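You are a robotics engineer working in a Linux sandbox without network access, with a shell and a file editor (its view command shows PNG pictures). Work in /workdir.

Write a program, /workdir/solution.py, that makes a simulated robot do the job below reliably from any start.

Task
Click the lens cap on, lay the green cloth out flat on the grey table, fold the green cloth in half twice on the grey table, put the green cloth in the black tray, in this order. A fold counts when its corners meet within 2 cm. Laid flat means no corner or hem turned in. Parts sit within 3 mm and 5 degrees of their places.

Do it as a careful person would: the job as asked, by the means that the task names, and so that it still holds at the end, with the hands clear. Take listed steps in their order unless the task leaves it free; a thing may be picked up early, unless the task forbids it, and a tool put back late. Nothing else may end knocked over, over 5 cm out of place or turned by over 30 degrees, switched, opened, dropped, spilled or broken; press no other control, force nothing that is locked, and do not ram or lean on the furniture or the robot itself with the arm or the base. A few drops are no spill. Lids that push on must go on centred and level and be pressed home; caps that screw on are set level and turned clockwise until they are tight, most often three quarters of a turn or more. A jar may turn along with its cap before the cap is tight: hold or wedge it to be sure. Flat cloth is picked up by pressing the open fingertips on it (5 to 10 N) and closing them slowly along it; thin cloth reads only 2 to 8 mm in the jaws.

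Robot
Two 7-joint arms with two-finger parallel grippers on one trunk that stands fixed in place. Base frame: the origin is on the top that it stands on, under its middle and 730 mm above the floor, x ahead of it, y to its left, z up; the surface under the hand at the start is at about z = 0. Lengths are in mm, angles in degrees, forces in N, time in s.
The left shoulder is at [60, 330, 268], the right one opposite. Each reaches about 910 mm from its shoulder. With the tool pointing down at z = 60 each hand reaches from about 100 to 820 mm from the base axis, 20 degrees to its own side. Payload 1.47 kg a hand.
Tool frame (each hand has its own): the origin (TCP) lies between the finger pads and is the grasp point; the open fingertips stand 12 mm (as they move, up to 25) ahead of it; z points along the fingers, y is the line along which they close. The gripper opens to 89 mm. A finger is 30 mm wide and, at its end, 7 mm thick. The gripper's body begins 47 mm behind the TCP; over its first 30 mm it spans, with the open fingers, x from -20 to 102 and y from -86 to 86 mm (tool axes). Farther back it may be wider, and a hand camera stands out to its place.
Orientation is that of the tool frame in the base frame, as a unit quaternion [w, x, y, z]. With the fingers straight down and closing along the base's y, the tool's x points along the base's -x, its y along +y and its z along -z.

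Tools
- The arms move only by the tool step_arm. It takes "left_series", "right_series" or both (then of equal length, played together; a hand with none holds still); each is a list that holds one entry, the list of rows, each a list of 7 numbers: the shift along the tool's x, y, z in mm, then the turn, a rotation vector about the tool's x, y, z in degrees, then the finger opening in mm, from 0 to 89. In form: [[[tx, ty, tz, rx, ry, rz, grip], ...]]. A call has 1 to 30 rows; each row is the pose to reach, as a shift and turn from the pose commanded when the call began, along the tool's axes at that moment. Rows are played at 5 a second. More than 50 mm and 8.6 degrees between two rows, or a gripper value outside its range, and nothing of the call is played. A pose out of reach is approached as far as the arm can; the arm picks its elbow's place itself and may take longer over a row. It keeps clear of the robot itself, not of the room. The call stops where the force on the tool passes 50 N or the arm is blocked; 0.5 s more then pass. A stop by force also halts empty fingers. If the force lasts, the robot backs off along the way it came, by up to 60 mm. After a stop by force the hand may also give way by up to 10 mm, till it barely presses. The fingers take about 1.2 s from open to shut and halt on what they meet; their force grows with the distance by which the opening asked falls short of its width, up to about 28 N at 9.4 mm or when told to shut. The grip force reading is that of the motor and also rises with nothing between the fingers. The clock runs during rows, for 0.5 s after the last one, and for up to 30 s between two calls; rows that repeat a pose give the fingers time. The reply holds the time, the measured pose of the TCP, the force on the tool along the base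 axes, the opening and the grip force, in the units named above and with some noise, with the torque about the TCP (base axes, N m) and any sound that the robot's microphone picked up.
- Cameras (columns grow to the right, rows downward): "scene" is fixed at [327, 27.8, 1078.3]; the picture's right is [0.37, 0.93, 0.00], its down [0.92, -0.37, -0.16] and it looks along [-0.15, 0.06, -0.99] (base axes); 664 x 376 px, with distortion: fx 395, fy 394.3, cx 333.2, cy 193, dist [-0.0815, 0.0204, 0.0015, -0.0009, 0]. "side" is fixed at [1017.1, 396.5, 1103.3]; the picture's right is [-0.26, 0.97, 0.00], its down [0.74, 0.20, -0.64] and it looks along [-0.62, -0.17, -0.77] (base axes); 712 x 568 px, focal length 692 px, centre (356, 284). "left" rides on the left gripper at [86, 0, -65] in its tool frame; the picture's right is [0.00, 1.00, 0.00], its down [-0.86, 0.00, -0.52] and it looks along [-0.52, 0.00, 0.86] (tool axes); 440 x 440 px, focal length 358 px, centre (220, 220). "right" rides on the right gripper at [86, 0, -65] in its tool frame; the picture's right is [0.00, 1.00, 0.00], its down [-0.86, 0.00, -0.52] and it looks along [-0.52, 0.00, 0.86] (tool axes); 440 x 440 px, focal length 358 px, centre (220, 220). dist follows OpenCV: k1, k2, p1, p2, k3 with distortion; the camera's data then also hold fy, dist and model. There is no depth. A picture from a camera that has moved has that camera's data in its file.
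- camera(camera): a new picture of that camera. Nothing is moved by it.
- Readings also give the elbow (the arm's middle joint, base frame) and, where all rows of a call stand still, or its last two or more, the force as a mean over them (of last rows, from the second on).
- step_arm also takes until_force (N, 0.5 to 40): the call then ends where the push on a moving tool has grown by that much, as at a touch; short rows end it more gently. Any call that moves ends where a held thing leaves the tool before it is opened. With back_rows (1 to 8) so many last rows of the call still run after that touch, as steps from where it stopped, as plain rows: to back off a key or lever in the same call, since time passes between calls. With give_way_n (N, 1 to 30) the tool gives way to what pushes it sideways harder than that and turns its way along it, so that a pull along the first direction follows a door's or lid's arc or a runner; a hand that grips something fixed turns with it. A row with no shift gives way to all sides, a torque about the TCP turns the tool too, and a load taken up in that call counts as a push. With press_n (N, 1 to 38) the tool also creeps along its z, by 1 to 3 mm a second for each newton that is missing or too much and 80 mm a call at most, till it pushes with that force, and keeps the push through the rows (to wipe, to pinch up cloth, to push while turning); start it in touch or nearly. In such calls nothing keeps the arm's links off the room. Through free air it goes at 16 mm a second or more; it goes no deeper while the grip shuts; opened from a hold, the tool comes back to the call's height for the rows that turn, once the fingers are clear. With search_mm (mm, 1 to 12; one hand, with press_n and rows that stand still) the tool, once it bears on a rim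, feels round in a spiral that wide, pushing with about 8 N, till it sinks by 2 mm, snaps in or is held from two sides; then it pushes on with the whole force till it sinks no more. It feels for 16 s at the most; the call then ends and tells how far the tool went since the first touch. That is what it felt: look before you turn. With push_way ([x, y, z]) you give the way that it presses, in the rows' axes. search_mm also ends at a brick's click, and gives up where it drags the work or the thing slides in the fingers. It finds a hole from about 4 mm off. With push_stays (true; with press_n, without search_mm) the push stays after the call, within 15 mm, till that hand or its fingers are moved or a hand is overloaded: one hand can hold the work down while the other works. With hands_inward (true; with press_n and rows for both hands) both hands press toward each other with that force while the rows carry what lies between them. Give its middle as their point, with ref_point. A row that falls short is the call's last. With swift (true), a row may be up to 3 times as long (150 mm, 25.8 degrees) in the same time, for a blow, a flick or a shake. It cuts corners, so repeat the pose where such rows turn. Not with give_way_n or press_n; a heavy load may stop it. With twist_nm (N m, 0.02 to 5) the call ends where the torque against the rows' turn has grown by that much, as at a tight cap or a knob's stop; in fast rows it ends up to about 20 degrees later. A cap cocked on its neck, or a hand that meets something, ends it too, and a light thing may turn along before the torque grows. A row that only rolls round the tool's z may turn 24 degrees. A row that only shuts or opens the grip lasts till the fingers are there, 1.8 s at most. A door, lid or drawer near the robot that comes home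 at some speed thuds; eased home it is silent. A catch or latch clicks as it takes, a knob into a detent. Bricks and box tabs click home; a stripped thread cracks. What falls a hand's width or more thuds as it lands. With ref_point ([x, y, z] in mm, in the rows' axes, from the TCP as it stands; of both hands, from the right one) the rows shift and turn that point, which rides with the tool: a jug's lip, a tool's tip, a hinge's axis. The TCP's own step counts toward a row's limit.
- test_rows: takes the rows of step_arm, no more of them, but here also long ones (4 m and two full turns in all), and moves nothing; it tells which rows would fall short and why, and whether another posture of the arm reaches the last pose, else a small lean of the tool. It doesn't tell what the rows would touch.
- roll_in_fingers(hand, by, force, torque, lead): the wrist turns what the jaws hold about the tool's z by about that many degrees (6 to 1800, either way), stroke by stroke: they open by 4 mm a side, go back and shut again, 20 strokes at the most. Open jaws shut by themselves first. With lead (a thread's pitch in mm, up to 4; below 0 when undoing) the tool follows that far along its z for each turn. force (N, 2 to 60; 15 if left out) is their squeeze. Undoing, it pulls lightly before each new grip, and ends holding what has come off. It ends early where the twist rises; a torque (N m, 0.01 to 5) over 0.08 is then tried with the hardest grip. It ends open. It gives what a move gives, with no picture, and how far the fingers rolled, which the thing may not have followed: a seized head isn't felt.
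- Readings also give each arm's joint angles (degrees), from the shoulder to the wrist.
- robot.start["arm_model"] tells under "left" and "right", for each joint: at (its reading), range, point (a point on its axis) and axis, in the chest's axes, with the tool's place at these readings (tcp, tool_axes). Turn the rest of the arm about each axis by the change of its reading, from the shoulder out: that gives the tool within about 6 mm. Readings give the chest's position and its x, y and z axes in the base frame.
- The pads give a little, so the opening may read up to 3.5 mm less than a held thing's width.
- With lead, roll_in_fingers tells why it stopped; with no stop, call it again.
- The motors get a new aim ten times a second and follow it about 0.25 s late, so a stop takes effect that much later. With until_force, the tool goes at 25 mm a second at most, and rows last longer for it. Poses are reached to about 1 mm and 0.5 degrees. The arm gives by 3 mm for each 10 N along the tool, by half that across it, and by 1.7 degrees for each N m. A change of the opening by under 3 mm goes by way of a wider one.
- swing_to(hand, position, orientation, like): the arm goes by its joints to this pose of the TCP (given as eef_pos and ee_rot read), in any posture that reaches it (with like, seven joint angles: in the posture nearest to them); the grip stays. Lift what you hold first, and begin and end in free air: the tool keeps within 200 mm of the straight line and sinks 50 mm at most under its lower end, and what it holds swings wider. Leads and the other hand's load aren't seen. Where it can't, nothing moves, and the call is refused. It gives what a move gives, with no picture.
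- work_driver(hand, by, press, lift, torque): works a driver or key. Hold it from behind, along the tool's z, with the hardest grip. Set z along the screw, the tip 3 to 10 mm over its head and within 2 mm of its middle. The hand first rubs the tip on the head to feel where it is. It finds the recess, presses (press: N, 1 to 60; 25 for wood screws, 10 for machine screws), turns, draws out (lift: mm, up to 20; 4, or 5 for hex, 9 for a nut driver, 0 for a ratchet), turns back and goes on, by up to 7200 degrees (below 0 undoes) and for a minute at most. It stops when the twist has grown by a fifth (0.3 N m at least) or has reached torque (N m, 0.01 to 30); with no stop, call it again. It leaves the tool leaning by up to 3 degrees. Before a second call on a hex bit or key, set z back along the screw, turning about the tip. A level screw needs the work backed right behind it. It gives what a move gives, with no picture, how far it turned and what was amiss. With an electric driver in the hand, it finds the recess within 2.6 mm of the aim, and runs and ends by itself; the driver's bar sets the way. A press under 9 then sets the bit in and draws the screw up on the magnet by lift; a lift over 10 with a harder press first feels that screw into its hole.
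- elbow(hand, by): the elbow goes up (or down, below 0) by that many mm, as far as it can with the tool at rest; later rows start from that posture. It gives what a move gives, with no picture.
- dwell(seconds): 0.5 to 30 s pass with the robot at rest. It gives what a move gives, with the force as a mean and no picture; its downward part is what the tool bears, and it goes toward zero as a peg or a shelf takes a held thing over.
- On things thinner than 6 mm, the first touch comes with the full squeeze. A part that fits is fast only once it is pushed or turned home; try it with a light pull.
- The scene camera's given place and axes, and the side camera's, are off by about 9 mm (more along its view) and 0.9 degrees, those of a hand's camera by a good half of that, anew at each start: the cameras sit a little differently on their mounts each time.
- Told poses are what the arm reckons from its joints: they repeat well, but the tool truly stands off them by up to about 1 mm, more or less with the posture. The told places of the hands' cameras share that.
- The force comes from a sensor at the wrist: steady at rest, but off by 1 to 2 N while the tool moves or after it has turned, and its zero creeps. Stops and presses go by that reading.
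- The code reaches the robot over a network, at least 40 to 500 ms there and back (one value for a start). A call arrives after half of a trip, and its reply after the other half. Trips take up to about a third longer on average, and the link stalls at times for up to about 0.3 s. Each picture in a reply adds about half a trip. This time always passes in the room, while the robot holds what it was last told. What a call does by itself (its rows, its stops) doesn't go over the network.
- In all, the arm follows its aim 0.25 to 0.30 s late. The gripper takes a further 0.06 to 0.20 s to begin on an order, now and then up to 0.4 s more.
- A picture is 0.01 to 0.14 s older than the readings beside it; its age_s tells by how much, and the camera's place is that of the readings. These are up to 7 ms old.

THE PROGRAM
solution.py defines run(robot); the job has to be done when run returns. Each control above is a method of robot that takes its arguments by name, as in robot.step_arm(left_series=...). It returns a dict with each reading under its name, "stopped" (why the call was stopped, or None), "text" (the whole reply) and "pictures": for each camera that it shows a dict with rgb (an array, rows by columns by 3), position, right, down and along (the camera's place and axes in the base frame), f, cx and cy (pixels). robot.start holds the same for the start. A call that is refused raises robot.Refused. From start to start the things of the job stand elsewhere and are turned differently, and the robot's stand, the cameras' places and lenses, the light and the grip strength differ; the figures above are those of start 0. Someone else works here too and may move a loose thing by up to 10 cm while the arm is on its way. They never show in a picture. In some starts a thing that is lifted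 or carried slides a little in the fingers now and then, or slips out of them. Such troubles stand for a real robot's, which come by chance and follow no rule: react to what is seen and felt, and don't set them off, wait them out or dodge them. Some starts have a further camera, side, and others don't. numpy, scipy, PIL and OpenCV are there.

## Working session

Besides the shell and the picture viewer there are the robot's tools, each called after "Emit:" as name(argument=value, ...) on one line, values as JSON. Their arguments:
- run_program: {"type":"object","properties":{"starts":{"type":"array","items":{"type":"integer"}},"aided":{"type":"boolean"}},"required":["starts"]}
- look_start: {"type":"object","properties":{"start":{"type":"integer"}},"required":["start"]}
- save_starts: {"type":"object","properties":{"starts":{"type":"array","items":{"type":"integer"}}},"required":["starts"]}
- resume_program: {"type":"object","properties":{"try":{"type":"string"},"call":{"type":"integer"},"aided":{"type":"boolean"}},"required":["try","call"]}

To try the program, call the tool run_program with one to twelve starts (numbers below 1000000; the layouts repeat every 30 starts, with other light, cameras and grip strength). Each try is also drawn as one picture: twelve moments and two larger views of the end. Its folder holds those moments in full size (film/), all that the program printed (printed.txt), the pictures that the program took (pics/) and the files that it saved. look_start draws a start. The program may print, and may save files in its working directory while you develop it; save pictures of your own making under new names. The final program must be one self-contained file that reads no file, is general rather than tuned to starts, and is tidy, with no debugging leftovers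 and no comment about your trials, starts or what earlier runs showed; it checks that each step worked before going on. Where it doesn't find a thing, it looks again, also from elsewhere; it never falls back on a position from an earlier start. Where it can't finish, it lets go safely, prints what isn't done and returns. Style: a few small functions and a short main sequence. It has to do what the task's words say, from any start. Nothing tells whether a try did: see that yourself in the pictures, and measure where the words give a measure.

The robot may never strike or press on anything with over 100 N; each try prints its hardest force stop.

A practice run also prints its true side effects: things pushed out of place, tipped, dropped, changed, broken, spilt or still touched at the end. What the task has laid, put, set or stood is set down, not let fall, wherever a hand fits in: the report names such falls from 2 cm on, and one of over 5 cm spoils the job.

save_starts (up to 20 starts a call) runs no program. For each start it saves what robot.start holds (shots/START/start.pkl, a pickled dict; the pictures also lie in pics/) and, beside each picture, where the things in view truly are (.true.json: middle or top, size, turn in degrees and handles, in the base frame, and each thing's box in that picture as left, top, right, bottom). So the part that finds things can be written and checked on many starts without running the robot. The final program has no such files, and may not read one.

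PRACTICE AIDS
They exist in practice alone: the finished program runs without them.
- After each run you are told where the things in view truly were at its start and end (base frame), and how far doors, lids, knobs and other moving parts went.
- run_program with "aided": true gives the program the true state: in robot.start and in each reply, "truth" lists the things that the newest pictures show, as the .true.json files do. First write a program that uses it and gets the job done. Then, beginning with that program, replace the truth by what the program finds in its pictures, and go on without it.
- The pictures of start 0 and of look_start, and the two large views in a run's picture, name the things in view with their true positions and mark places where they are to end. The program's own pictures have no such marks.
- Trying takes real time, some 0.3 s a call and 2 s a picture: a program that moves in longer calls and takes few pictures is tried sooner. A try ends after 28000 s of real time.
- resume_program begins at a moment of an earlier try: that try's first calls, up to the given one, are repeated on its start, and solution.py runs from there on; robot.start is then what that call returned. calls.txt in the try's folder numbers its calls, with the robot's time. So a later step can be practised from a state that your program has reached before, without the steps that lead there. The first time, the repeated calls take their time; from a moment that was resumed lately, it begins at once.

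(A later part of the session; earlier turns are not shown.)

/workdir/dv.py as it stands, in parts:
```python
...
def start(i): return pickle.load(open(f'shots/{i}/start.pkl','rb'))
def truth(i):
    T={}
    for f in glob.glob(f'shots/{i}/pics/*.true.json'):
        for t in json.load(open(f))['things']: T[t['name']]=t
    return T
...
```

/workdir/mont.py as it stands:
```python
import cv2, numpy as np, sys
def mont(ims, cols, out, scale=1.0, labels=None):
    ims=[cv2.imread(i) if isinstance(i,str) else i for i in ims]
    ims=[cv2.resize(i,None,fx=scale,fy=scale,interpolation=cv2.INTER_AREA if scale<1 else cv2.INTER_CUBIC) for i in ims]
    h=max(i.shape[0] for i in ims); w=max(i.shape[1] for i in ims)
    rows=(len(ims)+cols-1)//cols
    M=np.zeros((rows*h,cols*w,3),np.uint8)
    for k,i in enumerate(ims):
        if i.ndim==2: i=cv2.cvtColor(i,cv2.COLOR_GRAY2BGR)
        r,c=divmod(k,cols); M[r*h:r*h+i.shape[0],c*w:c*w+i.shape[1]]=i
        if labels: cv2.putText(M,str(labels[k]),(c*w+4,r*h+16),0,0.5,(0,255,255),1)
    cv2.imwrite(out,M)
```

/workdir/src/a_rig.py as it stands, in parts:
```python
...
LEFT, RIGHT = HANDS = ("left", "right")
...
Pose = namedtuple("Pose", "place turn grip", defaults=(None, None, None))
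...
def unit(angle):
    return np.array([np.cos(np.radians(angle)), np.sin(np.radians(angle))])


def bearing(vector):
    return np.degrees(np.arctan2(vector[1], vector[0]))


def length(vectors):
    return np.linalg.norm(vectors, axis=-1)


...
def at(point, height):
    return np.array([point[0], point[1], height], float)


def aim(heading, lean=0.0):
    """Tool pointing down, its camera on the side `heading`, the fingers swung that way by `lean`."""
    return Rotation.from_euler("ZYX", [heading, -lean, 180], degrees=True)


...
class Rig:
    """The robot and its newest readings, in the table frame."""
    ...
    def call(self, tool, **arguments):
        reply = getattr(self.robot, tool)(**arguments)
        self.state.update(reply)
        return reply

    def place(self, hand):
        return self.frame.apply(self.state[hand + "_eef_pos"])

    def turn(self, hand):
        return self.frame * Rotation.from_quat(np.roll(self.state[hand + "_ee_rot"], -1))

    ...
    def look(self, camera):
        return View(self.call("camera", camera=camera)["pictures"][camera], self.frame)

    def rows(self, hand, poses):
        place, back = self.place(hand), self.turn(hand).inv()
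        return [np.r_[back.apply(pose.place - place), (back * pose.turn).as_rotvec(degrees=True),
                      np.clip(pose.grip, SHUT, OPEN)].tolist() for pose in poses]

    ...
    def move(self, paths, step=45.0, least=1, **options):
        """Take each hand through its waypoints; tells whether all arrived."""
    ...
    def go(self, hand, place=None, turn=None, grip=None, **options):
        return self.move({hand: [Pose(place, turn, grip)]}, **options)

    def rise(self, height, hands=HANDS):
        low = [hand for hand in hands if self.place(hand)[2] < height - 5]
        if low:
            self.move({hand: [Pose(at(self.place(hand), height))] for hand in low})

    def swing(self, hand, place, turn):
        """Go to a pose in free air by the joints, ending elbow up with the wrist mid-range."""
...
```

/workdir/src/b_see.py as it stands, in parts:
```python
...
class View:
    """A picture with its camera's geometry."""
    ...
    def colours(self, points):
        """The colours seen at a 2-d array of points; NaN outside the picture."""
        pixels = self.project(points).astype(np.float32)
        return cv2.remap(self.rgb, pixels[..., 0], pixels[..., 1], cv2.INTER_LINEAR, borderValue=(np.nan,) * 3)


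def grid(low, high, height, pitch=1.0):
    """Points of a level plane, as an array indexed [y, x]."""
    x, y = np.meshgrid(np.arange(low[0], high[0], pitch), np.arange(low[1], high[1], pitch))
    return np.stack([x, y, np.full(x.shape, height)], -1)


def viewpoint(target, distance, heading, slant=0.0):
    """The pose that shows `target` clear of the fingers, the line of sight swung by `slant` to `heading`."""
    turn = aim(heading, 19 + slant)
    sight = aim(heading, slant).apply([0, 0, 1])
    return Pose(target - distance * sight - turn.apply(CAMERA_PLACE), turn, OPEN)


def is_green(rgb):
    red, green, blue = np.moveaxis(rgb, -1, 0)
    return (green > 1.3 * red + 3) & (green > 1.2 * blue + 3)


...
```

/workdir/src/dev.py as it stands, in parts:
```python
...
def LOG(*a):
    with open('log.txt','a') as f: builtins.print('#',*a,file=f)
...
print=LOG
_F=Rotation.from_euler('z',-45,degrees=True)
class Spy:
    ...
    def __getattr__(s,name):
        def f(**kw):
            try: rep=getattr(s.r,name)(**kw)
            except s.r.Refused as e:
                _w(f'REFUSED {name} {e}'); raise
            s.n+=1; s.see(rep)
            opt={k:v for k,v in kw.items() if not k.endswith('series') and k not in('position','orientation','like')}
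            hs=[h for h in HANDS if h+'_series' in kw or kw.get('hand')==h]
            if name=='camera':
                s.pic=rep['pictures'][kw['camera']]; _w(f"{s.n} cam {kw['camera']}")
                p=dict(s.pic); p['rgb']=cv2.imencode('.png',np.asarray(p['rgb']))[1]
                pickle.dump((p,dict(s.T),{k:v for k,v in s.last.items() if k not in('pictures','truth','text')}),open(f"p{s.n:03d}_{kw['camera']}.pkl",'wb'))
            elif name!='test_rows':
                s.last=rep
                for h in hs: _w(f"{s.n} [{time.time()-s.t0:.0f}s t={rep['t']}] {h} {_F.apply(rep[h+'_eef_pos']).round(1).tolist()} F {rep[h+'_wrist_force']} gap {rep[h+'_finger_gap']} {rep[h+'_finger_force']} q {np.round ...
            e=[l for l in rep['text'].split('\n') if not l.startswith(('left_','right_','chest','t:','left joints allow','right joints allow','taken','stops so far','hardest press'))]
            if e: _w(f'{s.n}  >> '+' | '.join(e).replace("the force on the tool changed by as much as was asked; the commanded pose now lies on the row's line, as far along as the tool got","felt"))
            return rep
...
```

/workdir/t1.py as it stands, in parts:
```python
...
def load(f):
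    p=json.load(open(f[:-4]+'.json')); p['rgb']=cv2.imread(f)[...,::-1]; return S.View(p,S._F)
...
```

View /workdir/v/a.png

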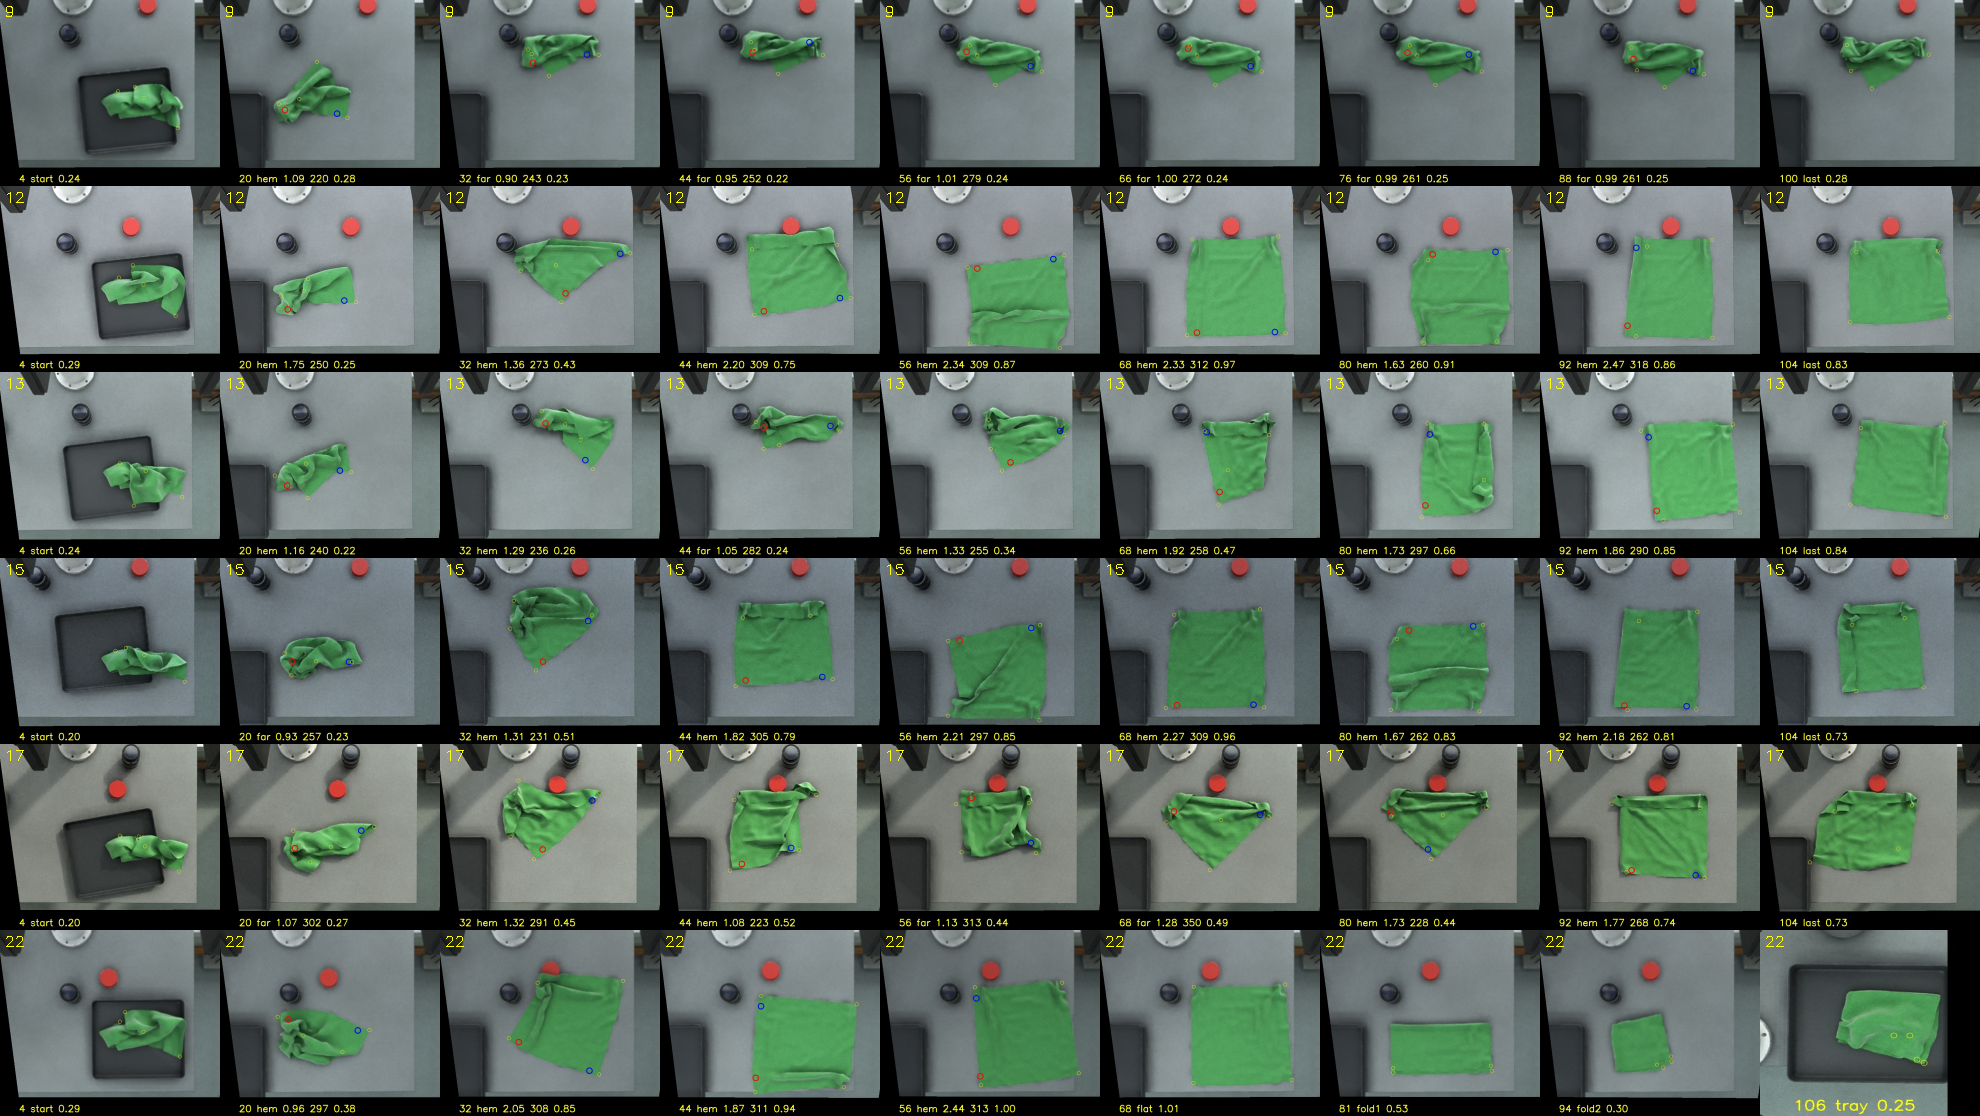

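```bash
cd /workdir && ls runs/012_start22/pics | grep png; sed -n '/^CLOTH 68/,$p' runs/012_start22/log.txt | cut -c1-150; python3 - <<'E'
import cv2,glob
from mont import mont
fs=sorted(glob.glob('runs/012_start22/pics/*.png'))[-9:]
ims=[]
for f in fs:
    im=cv2.imread(f); b,g,r=[im[...,k].astype(float) for k in range(3)]
    m=((g>1.3*r+3)&(g>1.2*b+3)).astype('uint8'); n,l,s,c=cv2.connectedComponentsWithStats(m); k=1+s[1:,4].argmax(); x,y,w,h=s[k,:4]
    R=int(max(w,h)*0.65); cx,cy=x+w//2,y+h//2
    im=cv2.copyMakeBorder(im,R,R,R,R,0)[cy:cy+2*R,cx:cx+2*R]
    ims.append(cv2.convertScaleAbs(cv2.resize(im,(500,500),interpolation=cv2.INTER_CUBIC),alpha=1.4))
mont(ims,3,'v/a.png',1,[f[-14:] for f in fs])
E
```

```text
000_left.png
000_right.png
000_scene.png
000_side.png
005_left.png
027_left.png
043_left.png
059_left.png
075_left.png
090_left.png
099_side.png
101_side.png
106_left.png
114_side.png
116_side.png
121_left.png
129_side.png
135_right.png
CLOTH 68 flat sp 1.01 sides [317, 321, 308, 301] cut 8 stray 6 | ([[629, 6, 1], [338, -1, 1], [337, -307, 2], [649, -297, 3]], 0.95, 15.0) 
69 [694s t=160.2] left [632.8, -153.5, 133.9] F [0.3, -0.1, 0.9] gap 50.0 0.0 q [-16, 12, 15, 119, -4, 50, 48] 
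69 [694s t=160.2] right [337.2, -160.3, 133.6] F [0.1, 0.0, 0.0] gap 49.7 0.1 q [-4, 56, 82, 104, -58, 76, 47] 
70 [698s t=161.8] left [633.0, -153.7, 27.5] F [0.4, 0.0, 0.4] gap 50.0 0.0 q [-14, 24, 12, 122, -9, 35, 52] 
70 [698s t=161.8] right [337.8, -159.9, 27.6] F [0.2, 0.2, 0.0] gap 49.7 0.1 q [0, 63, 71, 106, -67, 66, 50] 
71 [703s t=163.0] left [633.9, -154.6, 23.8] F [-0.4, -0.5, 7.7] gap 50.5 1.4 q [-13, 25, 12, 122, -9, 34, 52] {'press_n': 7}
71 [703s t=163.0] right [338.6, -159.9, 24.5] F [-0.3, -0.3, 7.0] gap 50.0 0.6 q [0, 63, 71, 106, -68, 66, 50] {'press_n': 7}
72 [719s t=166.4] left [634.6, -155.1, 26.0] F [1.0, -0.6, 6.3] gap 2.7 27.7 q [-14, 25, 12, 122, -9, 34, 51] {'press_n': 7}
72 [719s t=166.4] right [338.6, -160.2, 26.6] F [-0.1, 0.0, 7.0] gap 9.2 27.1 q [0, 63, 71, 107, -68, 66, 51] {'press_n': 7}
73 [729s t=168.4] left [632.2, -153.5, 56.9] F [0.0, 0.0, 0.4] gap 2.7 28.0 q [-14, 20, 13, 122, -7, 38, 51] 
73 [729s t=168.4] right [338.1, -160.4, 56.2] F [0.2, 0.2, 0.0] gap 9.2 27.1 q [-1, 60, 74, 106, -64, 68, 49] 
74 [743s t=172.2] left [573.7, -310.5, 183.6] F [0.2, 0.2, 0.4] gap 2.7 28.2 q [-1, 25, 18, 93, -8, 64, 65] 
74 [743s t=172.2] right [276.9, -309.3, 184.1] F [0.1, 0.2, 0.0] gap 9.2 27.6 q [-36, 54, 98, 117, -54, 80, 35] 
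75 cam side
PEEK 75 hung ([[581, -315, 15], [279, -311, 16], [275, -312, 26], [584, -318, 38]], 0.11, 176.0)
76 [763s t=176.4] left [572.1, -129.9, 34.2] F [0.2, -0.2, 1.1] gap 2.7 27.5 q [-11, 15, 13, 136, -7, 30, 52] 
76 [763s t=176.4] right [278.0, -131.9, 32.7] F [0.3, 0.0, 0.2] gap 9.2 27.3 q [-4, 59, 74, 118, -67, 63, 60] 
77 cam side
PEEK 77 laid ([[587, -267, 1], [272, -274, 1], [274, -265, 6], [585, -252, 10]], 0.49, 27.0)
78 [770s t=177.9] left [572.4, -101.6, 34.5] F [0.7, -0.2, 0.4] gap 36.5 0.0 q [-14, 12, 13, 140, -6, 29, 49] 
78 [770s t=177.9] right [277.5, -104.3, 32.6] F [0.4, 0.0, 0.3] gap 35.6 0.1 q [1, 59, 73, 117, -67, 63, 62] 
79 [772s t=179.3] left [571.7, -102.5, 130.1] F [0.3, 0.5, 0.6] gap 36.5 0.1 q [-14, -2, 14, 136, 0, 45, 44] 
79 [772s t=179.3] right [277.5, -103.4, 130.9] F [0.1, 0.1, 0.0] gap 35.6 0.0 q [-4, 53, 86, 114, -57, 73, 58] 
80 [775s t=182.6] left [421.4, -89.8, 491.1] F [0.0, 0.2, 0.7] gap 88.8 0.0 q [9, -37, 0, 110, 11, 91, -34] 
80 [775s t=182.6] right [110.2, -295.1, 200.0] F [1.1, 0.2, 0.2] gap 88.8 0.0 q [-69, 63, 125, 147, -47, 84, 84] 
81 cam left
CLOTH 81 fold1 sp 0.53 sides [159, 320, 158, 319] cut 5 stray 4 | ([[586, -268, 1], [272, -274, 1], [272, -260, 6], [584, -252, 11]], 0.49, 18.0) [15,
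82 [779s t=185.2] left [421.9, -132.7, 133.0] F [-0.1, 0.1, 0.5] gap 50.5 0.1 q [15, -23, 4, 162, 21, 26, -42] 
82 [779s t=185.2] right [426.0, -265.4, 133.6] F [0.6, 0.3, -0.1] gap 50.5 0.1 q [-5, 61, 71, 83, -40, 71, 108] 
83 [781s t=186.6] left [423.6, -133.7, 31.4] F [0.9, 0.0, 1.0] gap 50.5 0.1 q [34, 2, -6, 158, 69, 6, -84] 
83 [781s t=186.6] right [427.0, -265.4, 30.5] F [0.4, -0.2, 0.3] gap 50.5 0.0 q [-4, 68, 64, 86, -46, 60, 108] 
84 [785s t=187.8] left [424.9, -136.3, 27.5] F [-1.0, 1.1, 8.9] gap 50.8 1.4 q [34, 4, -5, 157, 73, 5, -87] {'press_n': 7}
84 [785s t=187.8] right [428.2, -264.2, 27.7] F [0.2, -0.9, 6.8] gap 50.8 1.7 q [-3, 68, 64, 86, -46, 60, 108] {'press_n': 7}
85 [828s t=194.9] left [424.3, -136.2, 29.7] F [0.7, 0.0, 6.8] gap 8.4 22.6 q [34, 3, -5, 158, 70, 5, -84] {'press_n': 7}
85 [828s t=194.9] right [428.0, -263.5, 29.6] F [-0.8, -0.5, 7.5] gap 5.1 3.7 q [-3, 68, 64, 86, -46, 60, 108] {'press_n': 7}
86 [839s t=196.1] left [424.1, -134.4, 62.7] F [0.6, -0.1, 0.8] gap 6.8 17.3 q [29, -7, -5, 163, 38, 9, -58] 
86 [839s t=196.1] right [427.2, -264.6, 59.5] F [0.4, -0.1, -0.3] gap 5.1 3.5 q [-4, 65, 65, 86, -43, 62, 108] 
87 [871s t=199.2] left [489.8, -127.8, 183.0] F [0.7, -0.6, 0.4] gap 6.8 16.6 q [12, -23, -6, 152, 14, 37, -48] 
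87 [871s t=199.2] right [490.4, -262.2, 182.4] F [0.1, 0.6, -0.2] gap 4.9 2.5 q [14, 64, 65, 51, -38, 85, 103] 
88 cam side
PEEK 88 hung ([[474, -238, 1], [479, -266, 20], [477, -245, 26], [496, -224, 3]], 0.09, 174.0)
89 [927s t=203.6] left [311.6, -127.8, 32.9] F [1.1, 0.2, 6.8] gap 7.3 18.7 q [70, -2, -15, 165, 77, -4, -69] 
89 [927s t=203.6] right [310.6, -260.4, 33.0] F [0.6, 0.4, 0.5] gap 3.2 27.6 q [-22, 57, 68, 117, -47, 49, 115] 
90 cam side
PEEK 90 laid ([[466, -247, 1], [439, -264, 1], [419, -253, 1], [467, -231, 6]], 0.26, 26.0)
91 [939s t=205.2] left [282.4, -127.4, 30.9] F [0.2, 0.5, 1.4] gap 35.9 0.2 q [72, -1, -11, 165, 76, -6, -60] 
91 [939s t=205.2] right [282.7, -260.1, 32.7] F [0.4, 0.2, 0.0] gap 35.6 0.1 q [-27, 54, 70, 124, -47, 46, 116] 
92 [949s t=207.5] left [284.0, -126.4, 130.6] F [0.4, 0.4, 1.0] gap 35.9 0.0 q [8, -42, 44, 168, 49, 36, -36] 
92 [949s t=207.5] right [282.8, -260.5, 130.1] F [0.7, 0.3, -0.2] gap 35.6 0.0 q [-35, 49, 84, 122, -38, 57, 114] 
93 [952s t=209.9] left [421.2, -90.4, 490.1] F [0.4, -0.1, 0.6] gap 88.3 0.1 q [-6, -37, 7, 110, 18, 93, -41] 
93 [952s t=209.9] right [109.6, -296.0, 200.0] F [0.4, 0.3, -0.1] gap 88.8 0.1 q [-71, 61, 126, 148, -46, 82, 83] 
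94 cam left
CLOTH 94 fold2 sp 0.30 sides [155, 178, 181, 169] cut 20 stray 16 | ([[458, -239, 1], [432, -258, 1], [412, -249, 1], [457, -223, 6]], 0.28, 24.0) [17
95 [955s t=212.5] right [282.3, -196.0, 133.4] F [0.5, 0.4, 0.0] gap 50.0 0.0 q [-19, 55, 90, 118, -58, 74, 40] 
96 [959s t=214.0] right [282.8, -197.6, 31.4] F [0.4, 0.2, 0.2] gap 50.0 0.0 q [-14, 61, 76, 121, -69, 64, 45] 
97 [967s t=215.2] right [283.5, -197.1, 26.4] F [-0.6, -1.2, 5.6] gap 50.5 0.5 q [-14, 61, 75, 120, -70, 64, 46] {'press_n': 7}
98 [1040s t=222.3] right [284.9, -197.2, 28.0] F [0.9, -0.3, 7.1] gap 6.8 7.0 q [-14, 61, 76, 120, -70, 64, 45] {'press_n': 7}
99 [1052s t=224.0] right [283.3, -197.4, 59.0] F [0.3, 0.2, -0.1] gap 2.7 27.7 q [-16, 58, 79, 121, -66, 66, 44] 
100 [1071s t=227.6] right [177.1, -234.2, 225.0] F [0.4, 0.0, -0.1] gap 2.7 28.4 q [-46, 56, 118, 132, -48, 85, 48] 
101 cam side
PEEK 101 hung ([[182, -265, 46], [188, -235, 54], [168, -212, 63], [182, -280, 87]], 0.11, 217.0)
102 [1099s t=232.7] right [5.7, -235.5, 62.3] F [0.6, 0.4, 0.2] gap 2.7 28.5 q [-110, 43, 158, 181, -22, 42, 25] 
102  >> right hand out of reach, approached as far as the arm can: row 16 (row 16: the arm would meet the robot's body; short by 8.0 mm and 0.0 degree
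103 [1109s t=235.3] right [5.9, -235.5, 62.3] F [0.4, 0.4, 0.0] gap 50.0 0.0 q [-110, 42, 158, 181, -22, 42, 25] 
104 [1111s t=236.3] right [5.8, -235.3, 130.6] F [0.4, 0.6, 0.4] gap 50.0 0.0 q [-100, 60, 153, 174, -25, 65, 32] 
105 [1112s t=237.9] right [-9.0, -234.3, 315.2] F [0.1, 0.3, -0.1] gap 88.3 0.1 q [-94, 80, 173, 156, -19, 90, 37] 
106 cam right
CLOTH 106 tray sp 0.25 sides [175, 156, 173, 118] cut 6 stray 6 | ([[148, -322, 6], [93, -263, 7], [122, -263, 5], [135, -315, 16]], 0.23, 53.0) [18, 
```

View /workdir/v/a.png

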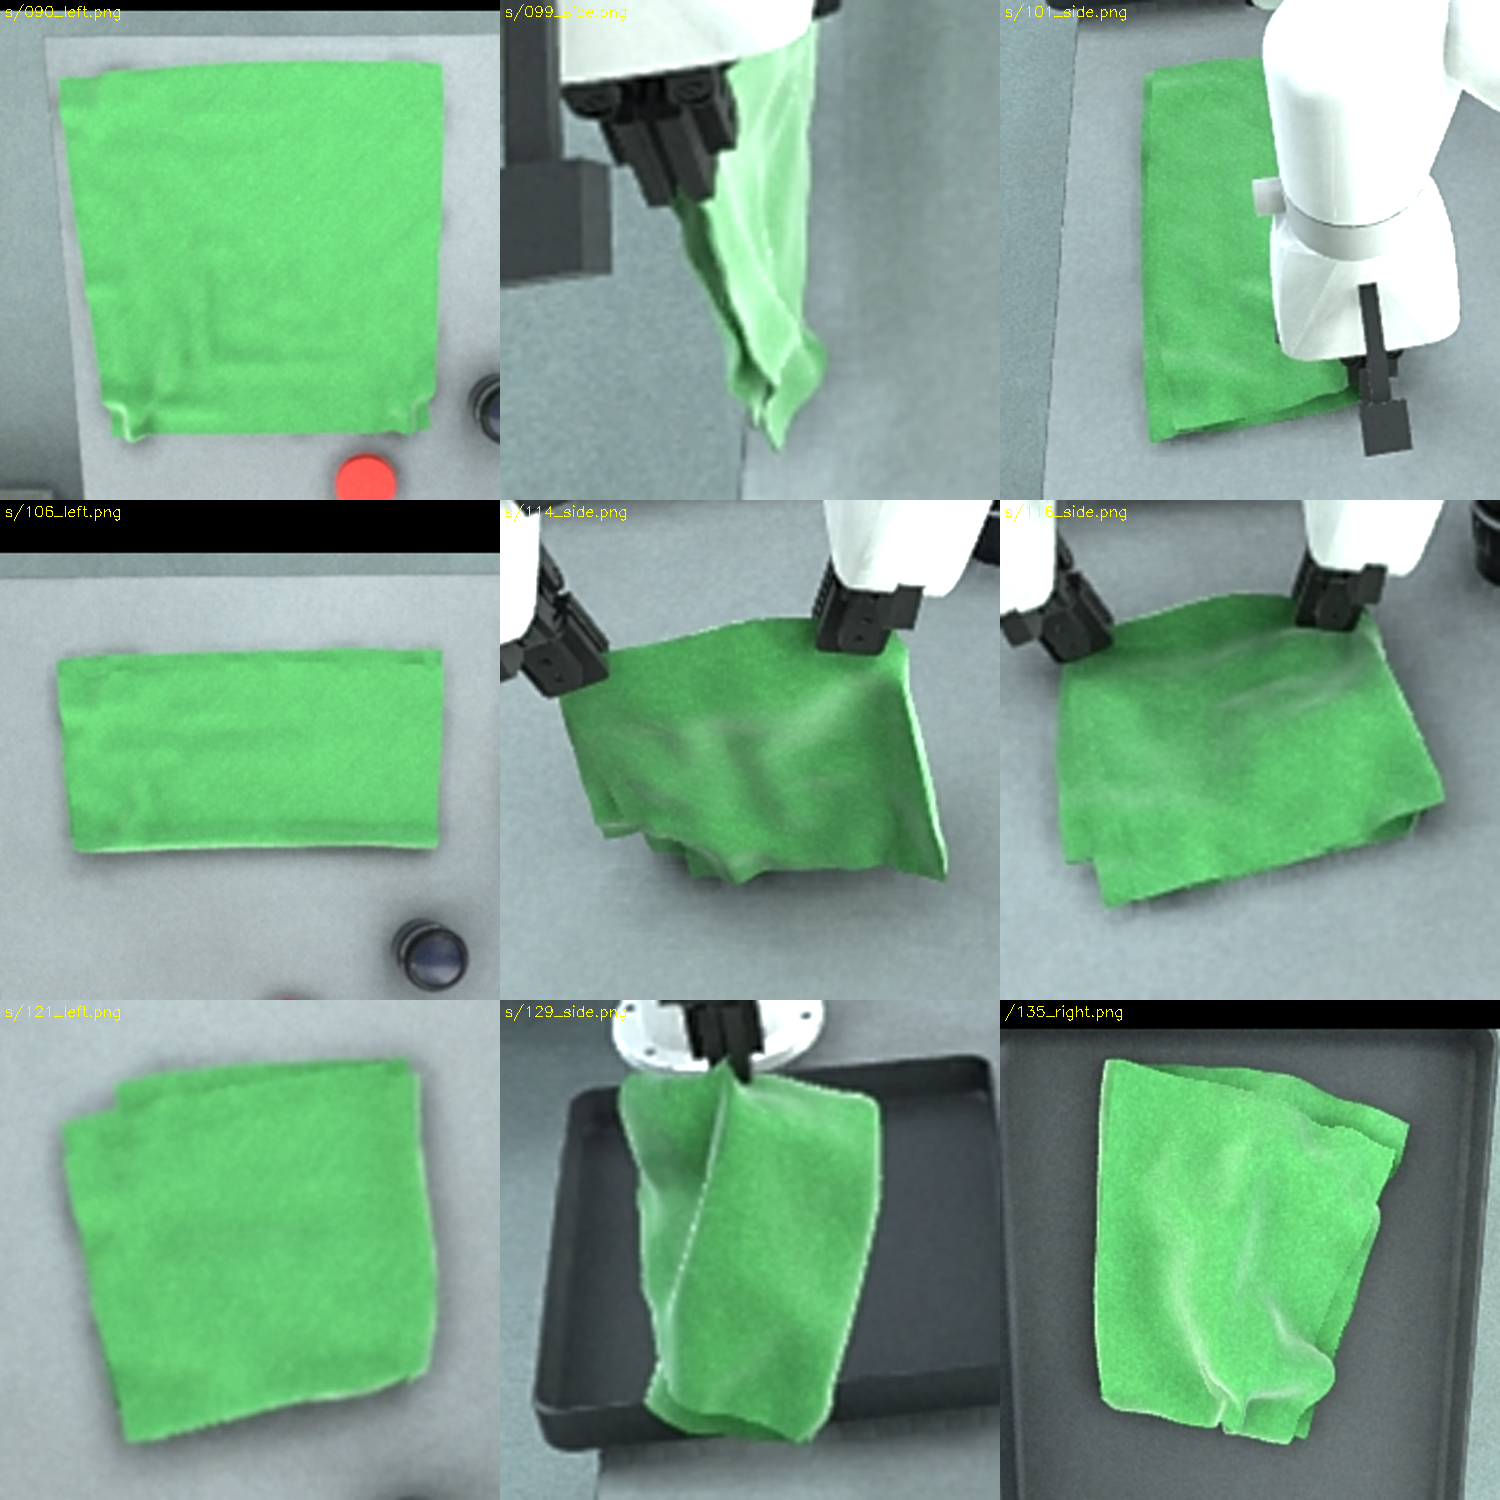

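```bash
cd /workdir && python3 - <<'E'
import pickle,cv2,numpy as np,glob
exec(open('src/a_rig.py').read()); exec(open('src/b_see.py').read())
from mont import mont
F=Rotation.from_euler('z',-45,degrees=True)
ims=[]
for f in ['runs/012_start22/p068_left.pkl','runs/012_start2/p054_left.pkl','runs/012_start4/p104_left.pkl','runs/012_start17/p092_left.pkl','runs/012_start5/p104_left.pkl','runs/012_start12/p068_left.pkl']:
    p,T,_=pickle.load(open(f,'rb')); p['rgb']=cv2.imdecode(p['rgb'],1)
    if not ims: print(T['green cloth'])
    v=View(p,F); c=F.apply(T['green cloth']['own_corners']).mean(0)[:2]
    im=v.colours(grid(c-190,c+190,2,0.6))[...,1]; m=is_green(v.colours(grid(c-190,c+190,2,0.6)))
    im=cv2.GaussianBlur(np.nan_to_num(im),(0,0),2); md=np.median(im[m]); sd=np.percentile(abs(im[m]-md),80)
    im=np.clip(128+(im-md)/sd*55,0,255).astype(np.uint8)[::-1]
    ims.append(cv2.cvtColor(im,cv2.COLOR_GRAY2BGR))
mont(ims,3,'v/a.png',1,['']*6)
E
```

```text
{'name': 'green cloth', 'centre': [452.0, 239.0, 2.0], 'corners': [[669.0, 249.0, 3.0], [441.0, 449.0, 1.0], [240.0, 238.0, 1.0], [455.0, 21.0, 2.0]], 'top_z': 15.0, 'own_corners': [[441.0, 449.0, 1.0], [240.0, 238.0, 1.0], [455.0, 21.0, 2.0], [669.0, 249.0, 3.0]], 'lies_open': 0.95}
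```

View /workdir/v/a.png

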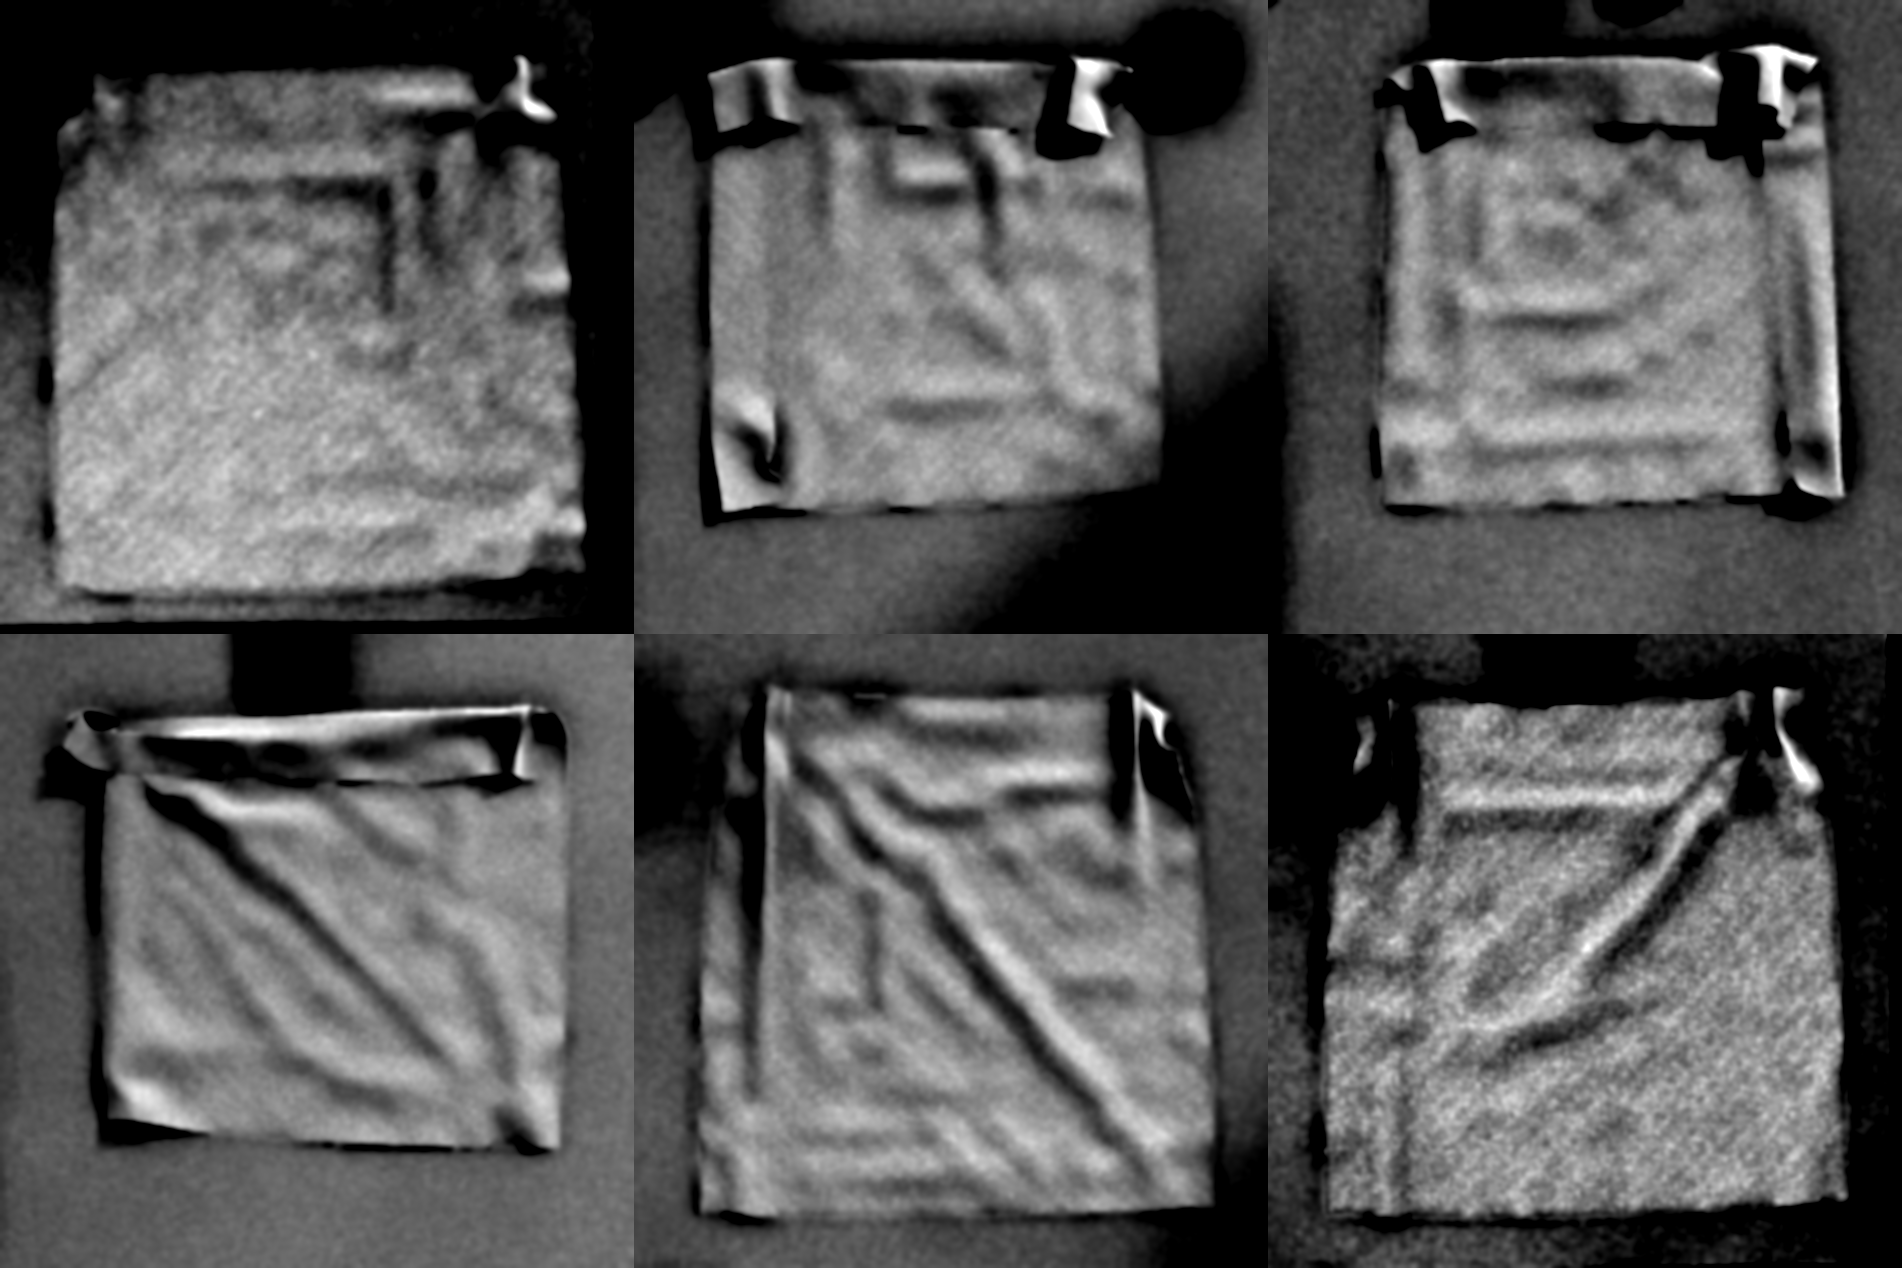

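```bash
cd /workdir && cat kin.py | head -50; python3 - <<'E'
from dv import *
exec(open('src/a_rig.py').read())
F=Rotation.from_euler('z',-45,degrees=True)
S=F.apply([60,330,0])[:2]
for i in range(30):
    T=truth(i); s=''
    for n in ('camera lens','lens cap'):
        if n in T:
            p=F.apply(T[n]['centre'])[:2]; s+=f"{n[-4:]} ({p[0]:4.0f},{p[1]:4.0f}) r{length(p-S):4.0f} b{bearing(p-S):5.0f}  "
        else: s+=' '*34
    t=T.get('black tray'); p=F.apply(t['centre']); st=start(i)
    print(f'{i:2d}',s,f"tray ({p[0]:.0f},{p[1]:.0f}) {t['yaw']-45:.0f}",'L',F.apply(st['left_eef_pos']).round(),'R',F.apply(st['right_eef_pos']).round())
E
```

```text
from dv import *
from scipy.spatial.transform import Rotation as Rot
np.set_printoptions(precision=2, suppress=True, linewidth=200)
M=start(0)['arm_model']
def fk(h,q):
    m=M[h]; R=np.eye(3); t=np.zeros(3); P=[];Ax=[]
    for a,p,ax,qi in zip(m['at'],m['point'],m['axis'],q):
        p=np.array(p); P.append(R@p+t); Ax.append(R@ax)
        r=Rot.from_rotvec(np.array(ax)*np.radians(qi-a)).as_matrix()
        t=t+R@(p-r@p); R=R@r
    return R@m['tcp']+t+[0,0,268], R@np.array(m['tool_axes']).T, np.array(P)+[0,0,268], np.array(Ax)
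if __name__=='__main__':
    for h in M: print(*fk(h,[0,0,0,180,0,90,0]),sep='\n')
 0 lens ( 315,  60) r 136 b  -73   cap ( 407,  48) r 194 b  -47   tray (453,-168) -1 L [637.  67. 266.] R [ 310. -238.  345.]
 1 lens ( 371,  83) r 144 b  -49   cap ( 507, 218) r 233 b    7   tray (437,-141) -5 L [487. 394. 349.] R [ 319. -228.  295.]
 2 lens ( 262,  69) r 123 b  -96   cap ( 563,  34) r 327 b  -29   tray (494,-173) 0 L [640.  39. 261.] R [ 298. -254.  316.]
 3 lens ( 190, -73) r 277 b -108   cap ( 578, 134) r 307 b  -11   tray (450,-169) -1 L [488. 394. 276.] R [ 389. -326.  262.]
 4 lens ( 480, 132) r 213 b  -16   cap ( 343,  77) r 132 b  -59   tray (359,-165) 7 L [488. 394. 349.] R [ 308. -242.  316.]
 5 lens ( 263, -18) r 210 b  -93   cap ( 407, 170) r 132 b   -9   tray (465,-152) 6 L [487. 395. 362.] R [ 381. -338.  288.]
 6 lens ( 241,  86) r 111 b -108   cap ( 429, 102) r 177 b  -30   tray (419,-168) -3 L [488. 395. 370.] R [ 343. -310.  324.]Traceback (most recent call last):
  File "<stdin>", line 11, in <module>
TypeError: 'NoneType' object is not subscriptable
```

```bash
cd /workdir && python3 - <<'E'
from dv import *
exec(open('src/a_rig.py').read())
F=Rotation.from_euler('z',-45,degrees=True)
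S=F.apply([60,330,0])[:2]
for i in range(7,40):
    T=truth(i); s=''
    for n in ('camera lens','lens cap'):
        if n in T:
            p=F.apply(T[n]['centre'])[:2]; s+=f"{n[-4:]} ({p[0]:4.0f},{p[1]:4.0f}) r{length(p-S):4.0f} b{bearing(p-S):5.0f}  "
        else: s+=' '*30
    t=T.get('black tray') or T.get('cloth tray')
    if t: p=F.apply(t.get('centre') or t['top']); s+=f"tray ({p[0]:.0f},{p[1]:.0f}) {t['yaw']-45:.0f}"
    st=start(i)
    print(f'{i:2d}',s,'L',F.apply(st['left_eef_pos']).round().astype(int),'R',F.apply(st['right_eef_pos']).round().astype(int))
E
```

```text
 7 lens ( 337,  95) r 114 b  -58   cap ( 566, 180) r 290 b   -2  tray (391,-155) -3 L [487 394 280] R [  73 -541  280]
 8 lens ( 435,  67) r 202 b  -38   cap ( 546, 109) r 282 b  -17  tray (450,-151) -12 L [488 394 370] R [ 350 -302  288]
 9 lens ( 273,  55) r 136 b  -91   cap ( 509, 157) r 236 b   -8  tray (445,-170) 6 L [488 394 360] R [ 385 -257  272]
10 lens ( 385,  90) r 149 b  -43   cap ( 479,  98) r 223 b  -25  tray (490,-180) -5 L [488 395 290] R [ 320 -227  349]
11 lens ( 588,  71) r 335 b  -21   cap ( 412,  90) r 170 b  -37  tray (418,-177) -5 L [488 394 350] R [ 337 -317  340]
12 lens ( 267,  -8) r 199 b  -93   cap ( 460,  47) r 234 b  -38  tray (486,-169) 6 L [630 119 348] R [ 324 -220  340]
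13 lens ( 304,  37) r 157 b  -80   cap ( 455, 245) r 187 b   17  tray (395,-161) 7 L [488 395 266] R [ 310 -239  299]
14 lens ( 431, 211) r 157 b    7   cap ( 275,  52) r 139 b  -90  tray (453,-156) -9 L [488 394 369] R [ 337 -317  266]
15 lens ( 172, 103) r 136 b -140   cap ( 484, 144) r 213 b  -13  tray (371,-114) 6 L [488 395 370] R [ 351 -301  264]
16 lens ( 266,  76) r 115 b  -95   cap ( 426,  47) r 208 b  -44  tray (347,-169) 1 L [631 110 335] R [ 345 -308  357]
17 lens ( 445, 127) r 181 b  -21   cap ( 405,  33) r 204 b  -51  tray (393,-168) 10 L [488 394 363] R [ 380 -264  264]
18 lens ( 410,  83) r 172 b  -39   cap ( 307,  75) r 120 b  -75  tray (433,-129) 11 L [487 394 354] R [ 336 -318  297]
19 lens ( 338,  66) r 139 b  -63   cap ( 494, 148) r 222 b  -11  tray (397,-170) 10 L [487 395 316] R [ 311 -238  351]
20 lens ( 235,  47) r 150 b -106   cap ( 421, 122) r 160 b  -25  tray (453,-139) -5 L [488 394 334] R [ 362 -288  266]
21 lens ( 436,  66) r 204 b  -38   cap ( 294,  69) r 123 b  -81  tray (429,-134) 9 L [634 371 308] R [ 332 -323  313]
22 lens ( 278, -26) r 217 b  -89   cap ( 391,  26) r 201 b  -55  tray (479,-163) 0 L [639 107 332] R [ 342 -312  306]
23 lens ( 305,  80) r 115 b  -75   cap ( 555, 100) r 294 b  -18  tray (372,-130) -6 L [648 116 370] R [ 371 -357  308]
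24 lens ( 284,  13) r 178 b  -87   cap ( 386,  20) r 204 b  -57  tray (428,-192) -1 L [553  20 350] R [ 333 -321  316]
25 lens ( 240,  32) r 163 b -103   cap ( 497, 153) r 224 b  -10  tray (487,-93) 4 L [488 395 362] R [ 319 -227  286]
26 lens ( 337,  87) r 121 b  -59   cap ( 500, 104) r 240 b  -21  tray (453,-180) -1 L [488 395 277] R [ 319 -228  351]
27 lens ( 397, 134) r 134 b  -25   cap ( 519, 165) r 245 b   -6  tray (440,-163) 10 L [488 394 353] R [ 344 -309  319]
28 lens ( 493, 163) r 219 b   -7   cap ( 177,   6) r 210 b -118  tray (440,-141) -6 L [488 394 315] R [ 320 -226  331]
29 lens ( 306,  52) r 143 b  -78   cap ( 492,  48) r 259 b  -33  tray (452,-166) -2 L [526  19 320] R [ 339 -315  343]
30 lens ( 315,  60) r 136 b  -73   cap ( 407,  48) r 194 b  -47  tray (453,-168) -1 L [590  50 327] R [ 354 -298  265]
31 lens ( 371,  83) r 144 b  -49   cap ( 508, 218) r 233 b    7  tray (437,-141) -5 L [488 394 314] R [ 306 -245  340]
32 lens ( 262,  69) r 123 b  -96   cap ( 563,  34) r 327 b  -29  tray (494,-173) 0 L [633  98 353] R [ 291 -262  366]
33 lens ( 190, -73) r 277 b -108   cap ( 578, 134) r 307 b  -11  tray (450,-169) -1 L [488 394 343] R [ 321 -224  358]
34 lens ( 480, 132) r 213 b  -16   cap ( 344,  76) r 133 b  -59  tray (359,-165) 7 L [488 394 332] R [ 340 -314  277]
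35 lens ( 263, -18) r 210 b  -93   cap ( 407, 170) r 132 b   -9  tray (465,-153) 6 L [487 394 280] R [ 335 -320  334]
36 lens ( 241,  86) r 111 b -108   cap ( 429, 102) r 177 b  -30  tray (419,-168) -3 L [488 394 362] R [ 299 -253  316]
37 lens ( 337,  95) r 114 b  -58   cap ( 566, 180) r 290 b   -2  tray (391,-155) -3 L [488 394 334] R [ 238 -703  217]
38 lens ( 436,  68) r 202 b  -38   cap ( 547, 110) r 283 b  -17  tray (450,-151) -12 L [488 394 370] R [ 255 -195  369]
39 lens ( 273,  55) r 136 b  -91   cap ( 509, 157) r 236 b   -8  tray (445,-170) 6 L [487 395 275] R [ 360 -356  320]
```

```bash
cd /workdir && grep -l test_rows ex/* runs/*/calls.txt | head; grep -h -A3 test_rows ex/*.py | head -30; for f in $(grep -l test_rows runs/*/calls.txt | head -1); do d=$(dirname $f); head -c 1800 $d/printed.txt; done; cat mont.py
```

```text
import cv2, numpy as np, sys
def mont(ims, cols, out, scale=1.0, labels=None):
    ims=[cv2.imread(i) if isinstance(i,str) else i for i in ims]
    ims=[cv2.resize(i,None,fx=scale,fy=scale,interpolation=cv2.INTER_AREA if scale<1 else cv2.INTER_CUBIC) for i in ims]
    h=max(i.shape[0] for i in ims); w=max(i.shape[1] for i in ims)
    rows=(len(ims)+cols-1)//cols
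    M=np.zeros((rows*h,cols*w,3),np.uint8)
    for k,i in enumerate(ims):
        if i.ndim==2: i=cv2.cvtColor(i,cv2.COLOR_GRAY2BGR)
        r,c=divmod(k,cols); M[r*h:r*h+i.shape[0],c*w:c*w+i.shape[1]]=i
        if labels: cv2.putText(M,str(labels[k]),(c*w+4,r*h+16),0,0.5,(0,255,255),1)
    cv2.imwrite(out,M)
```

```bash
cd /workdir && python3 - <<'E'
s=open('src/dev.py').read()
s=s.replace("F {rep[h+'_wrist_force']} gap","F {_F.apply(rep[h+'_wrist_force']).round(1).tolist()} T {_F.apply(rep[h+'_ft_torque']).round(2).tolist()} gap")
open('src/dev.py','w').write(s)
E
cat > ex/m8.py <<'E'
def polar_path(rig,goal,lean):
    S=rig.shoulder[LEFT]; a=rig.place(LEFT); b0=bearing(a[:2]-S); b1=bearing(goal[:2]-S); r0=length(a[:2]-S); r1=length(goal[:2]-S)
    n=int(abs(b1-b0)/7)+1
    return [Pose(at(S+(r0+t*(r1-r0))*unit(b0+t*(b1-b0)),a[2]+t*(goal[2]-a[2])),aim(b0+t*(b1-b0),lean)) for t in np.arange(1,n+1)/n]
def near(rig,p,z,lean):
    b=bearing(p[:2]-rig.shoulder[LEFT]); v=viewpoint(at(p,z),200,b,lean-19)
    rig.move({LEFT:polar_path(rig,v.place,lean)}); rig.look(LEFT)
def run(robot):
    rig=Rig(robot,45); T=SPY.T; P=lambda n: rig.frame.apply(T[n]['centre'])
    rig.swing(RIGHT,np.array([120,-280,250.]),aim(0)); rig.swing(LEFT,np.array([446,-92,400.]),aim(-60))
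    for h in (-140,0,-90):
        rig.move({LEFT:[viewpoint(np.array([420,-100,0.]),600,h)]}); rig.look(LEFT)
    S=rig.shoulder[LEFT]; cap=P('lens cap'); lens=P('camera lens'); L=-25
    rnd=np.random.default_rng(int(cap[0]*7+cap[1]))
    rig.go(LEFT,at(S+330*unit(-60),250),aim(-60,L))
    near(rig,lens,60,L); near(rig,cap,16,L)
    b=bearing(cap[:2]-S); turn=aim(b,L)
    tip=at(cap[:2]-8*unit(b),9.0); tcp=tip-turn.apply([0,0,21.5])
    r=rig.call('test_rows',left_series=[rig.rows(LEFT,[Pose(tcp+(0,0,40),turn,80),Pose(tcp,turn,80),Pose(at(S+60*unit(b),30),aim(b),80)])]); LOG({k:v for k,v in r.items() if k not in('truth','pictures')})
    rig.move({LEFT:[Pose(tcp+(0,0,40),turn,80),Pose(tcp)]}); rig.go(LEFT,grip=40)
    hold=rig.turn(LEFT).inv().apply(at(cap,0)-rig.place(LEFT))
    rig.go(LEFT,at(tcp,130)); rig.look(LEFT)
    near(rig,lens,60,L); lens=P('camera lens')
    b=bearing(lens[:2]-S); turn=aim(b,L); off=rnd.choice([0,1.5,3,4.5])*unit(rnd.uniform(0,360)); LOG('offset',off.round(1),length(off))
    seat=at(lens[:2]+off,53)-turn.apply(hold)
    rig.move({LEFT:[Pose(seat+(0,0,35),turn),Pose(seat+(0,0,11))]}); rig.look(LEFT); LOG('seat',seat.round(1))
    down=rig.turn(LEFT).inv().apply([0,0,-1]).tolist()
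    for f in (6,18,34):
        rig.go(LEFT,least=4,press_n=f,push_way=down); rig.look(LEFT); LOG(f,T['lens cap'],T['camera lens']['centre'])
    rig.go(LEFT,rig.place(LEFT)+(0,0,8)); rig.call('dwell',seconds=0.5); rig.look(LEFT); LOG('pull',T['lens cap']['centre'],T['camera lens']['centre'],rig.state['left_wrist_force'])
    rig.go(LEFT,least=3,press_n=3,push_way=down)
    rig.go(LEFT,grip=80); rig.rise(130,[LEFT]); near(rig,lens,60,L)
E
cat src/a_rig.py src/b_see.py ex/m8.py src/dev.py > solution.py; python3 -c "import ast;ast.parse(open('solution.py').read())"
```

```text
(no output)
```

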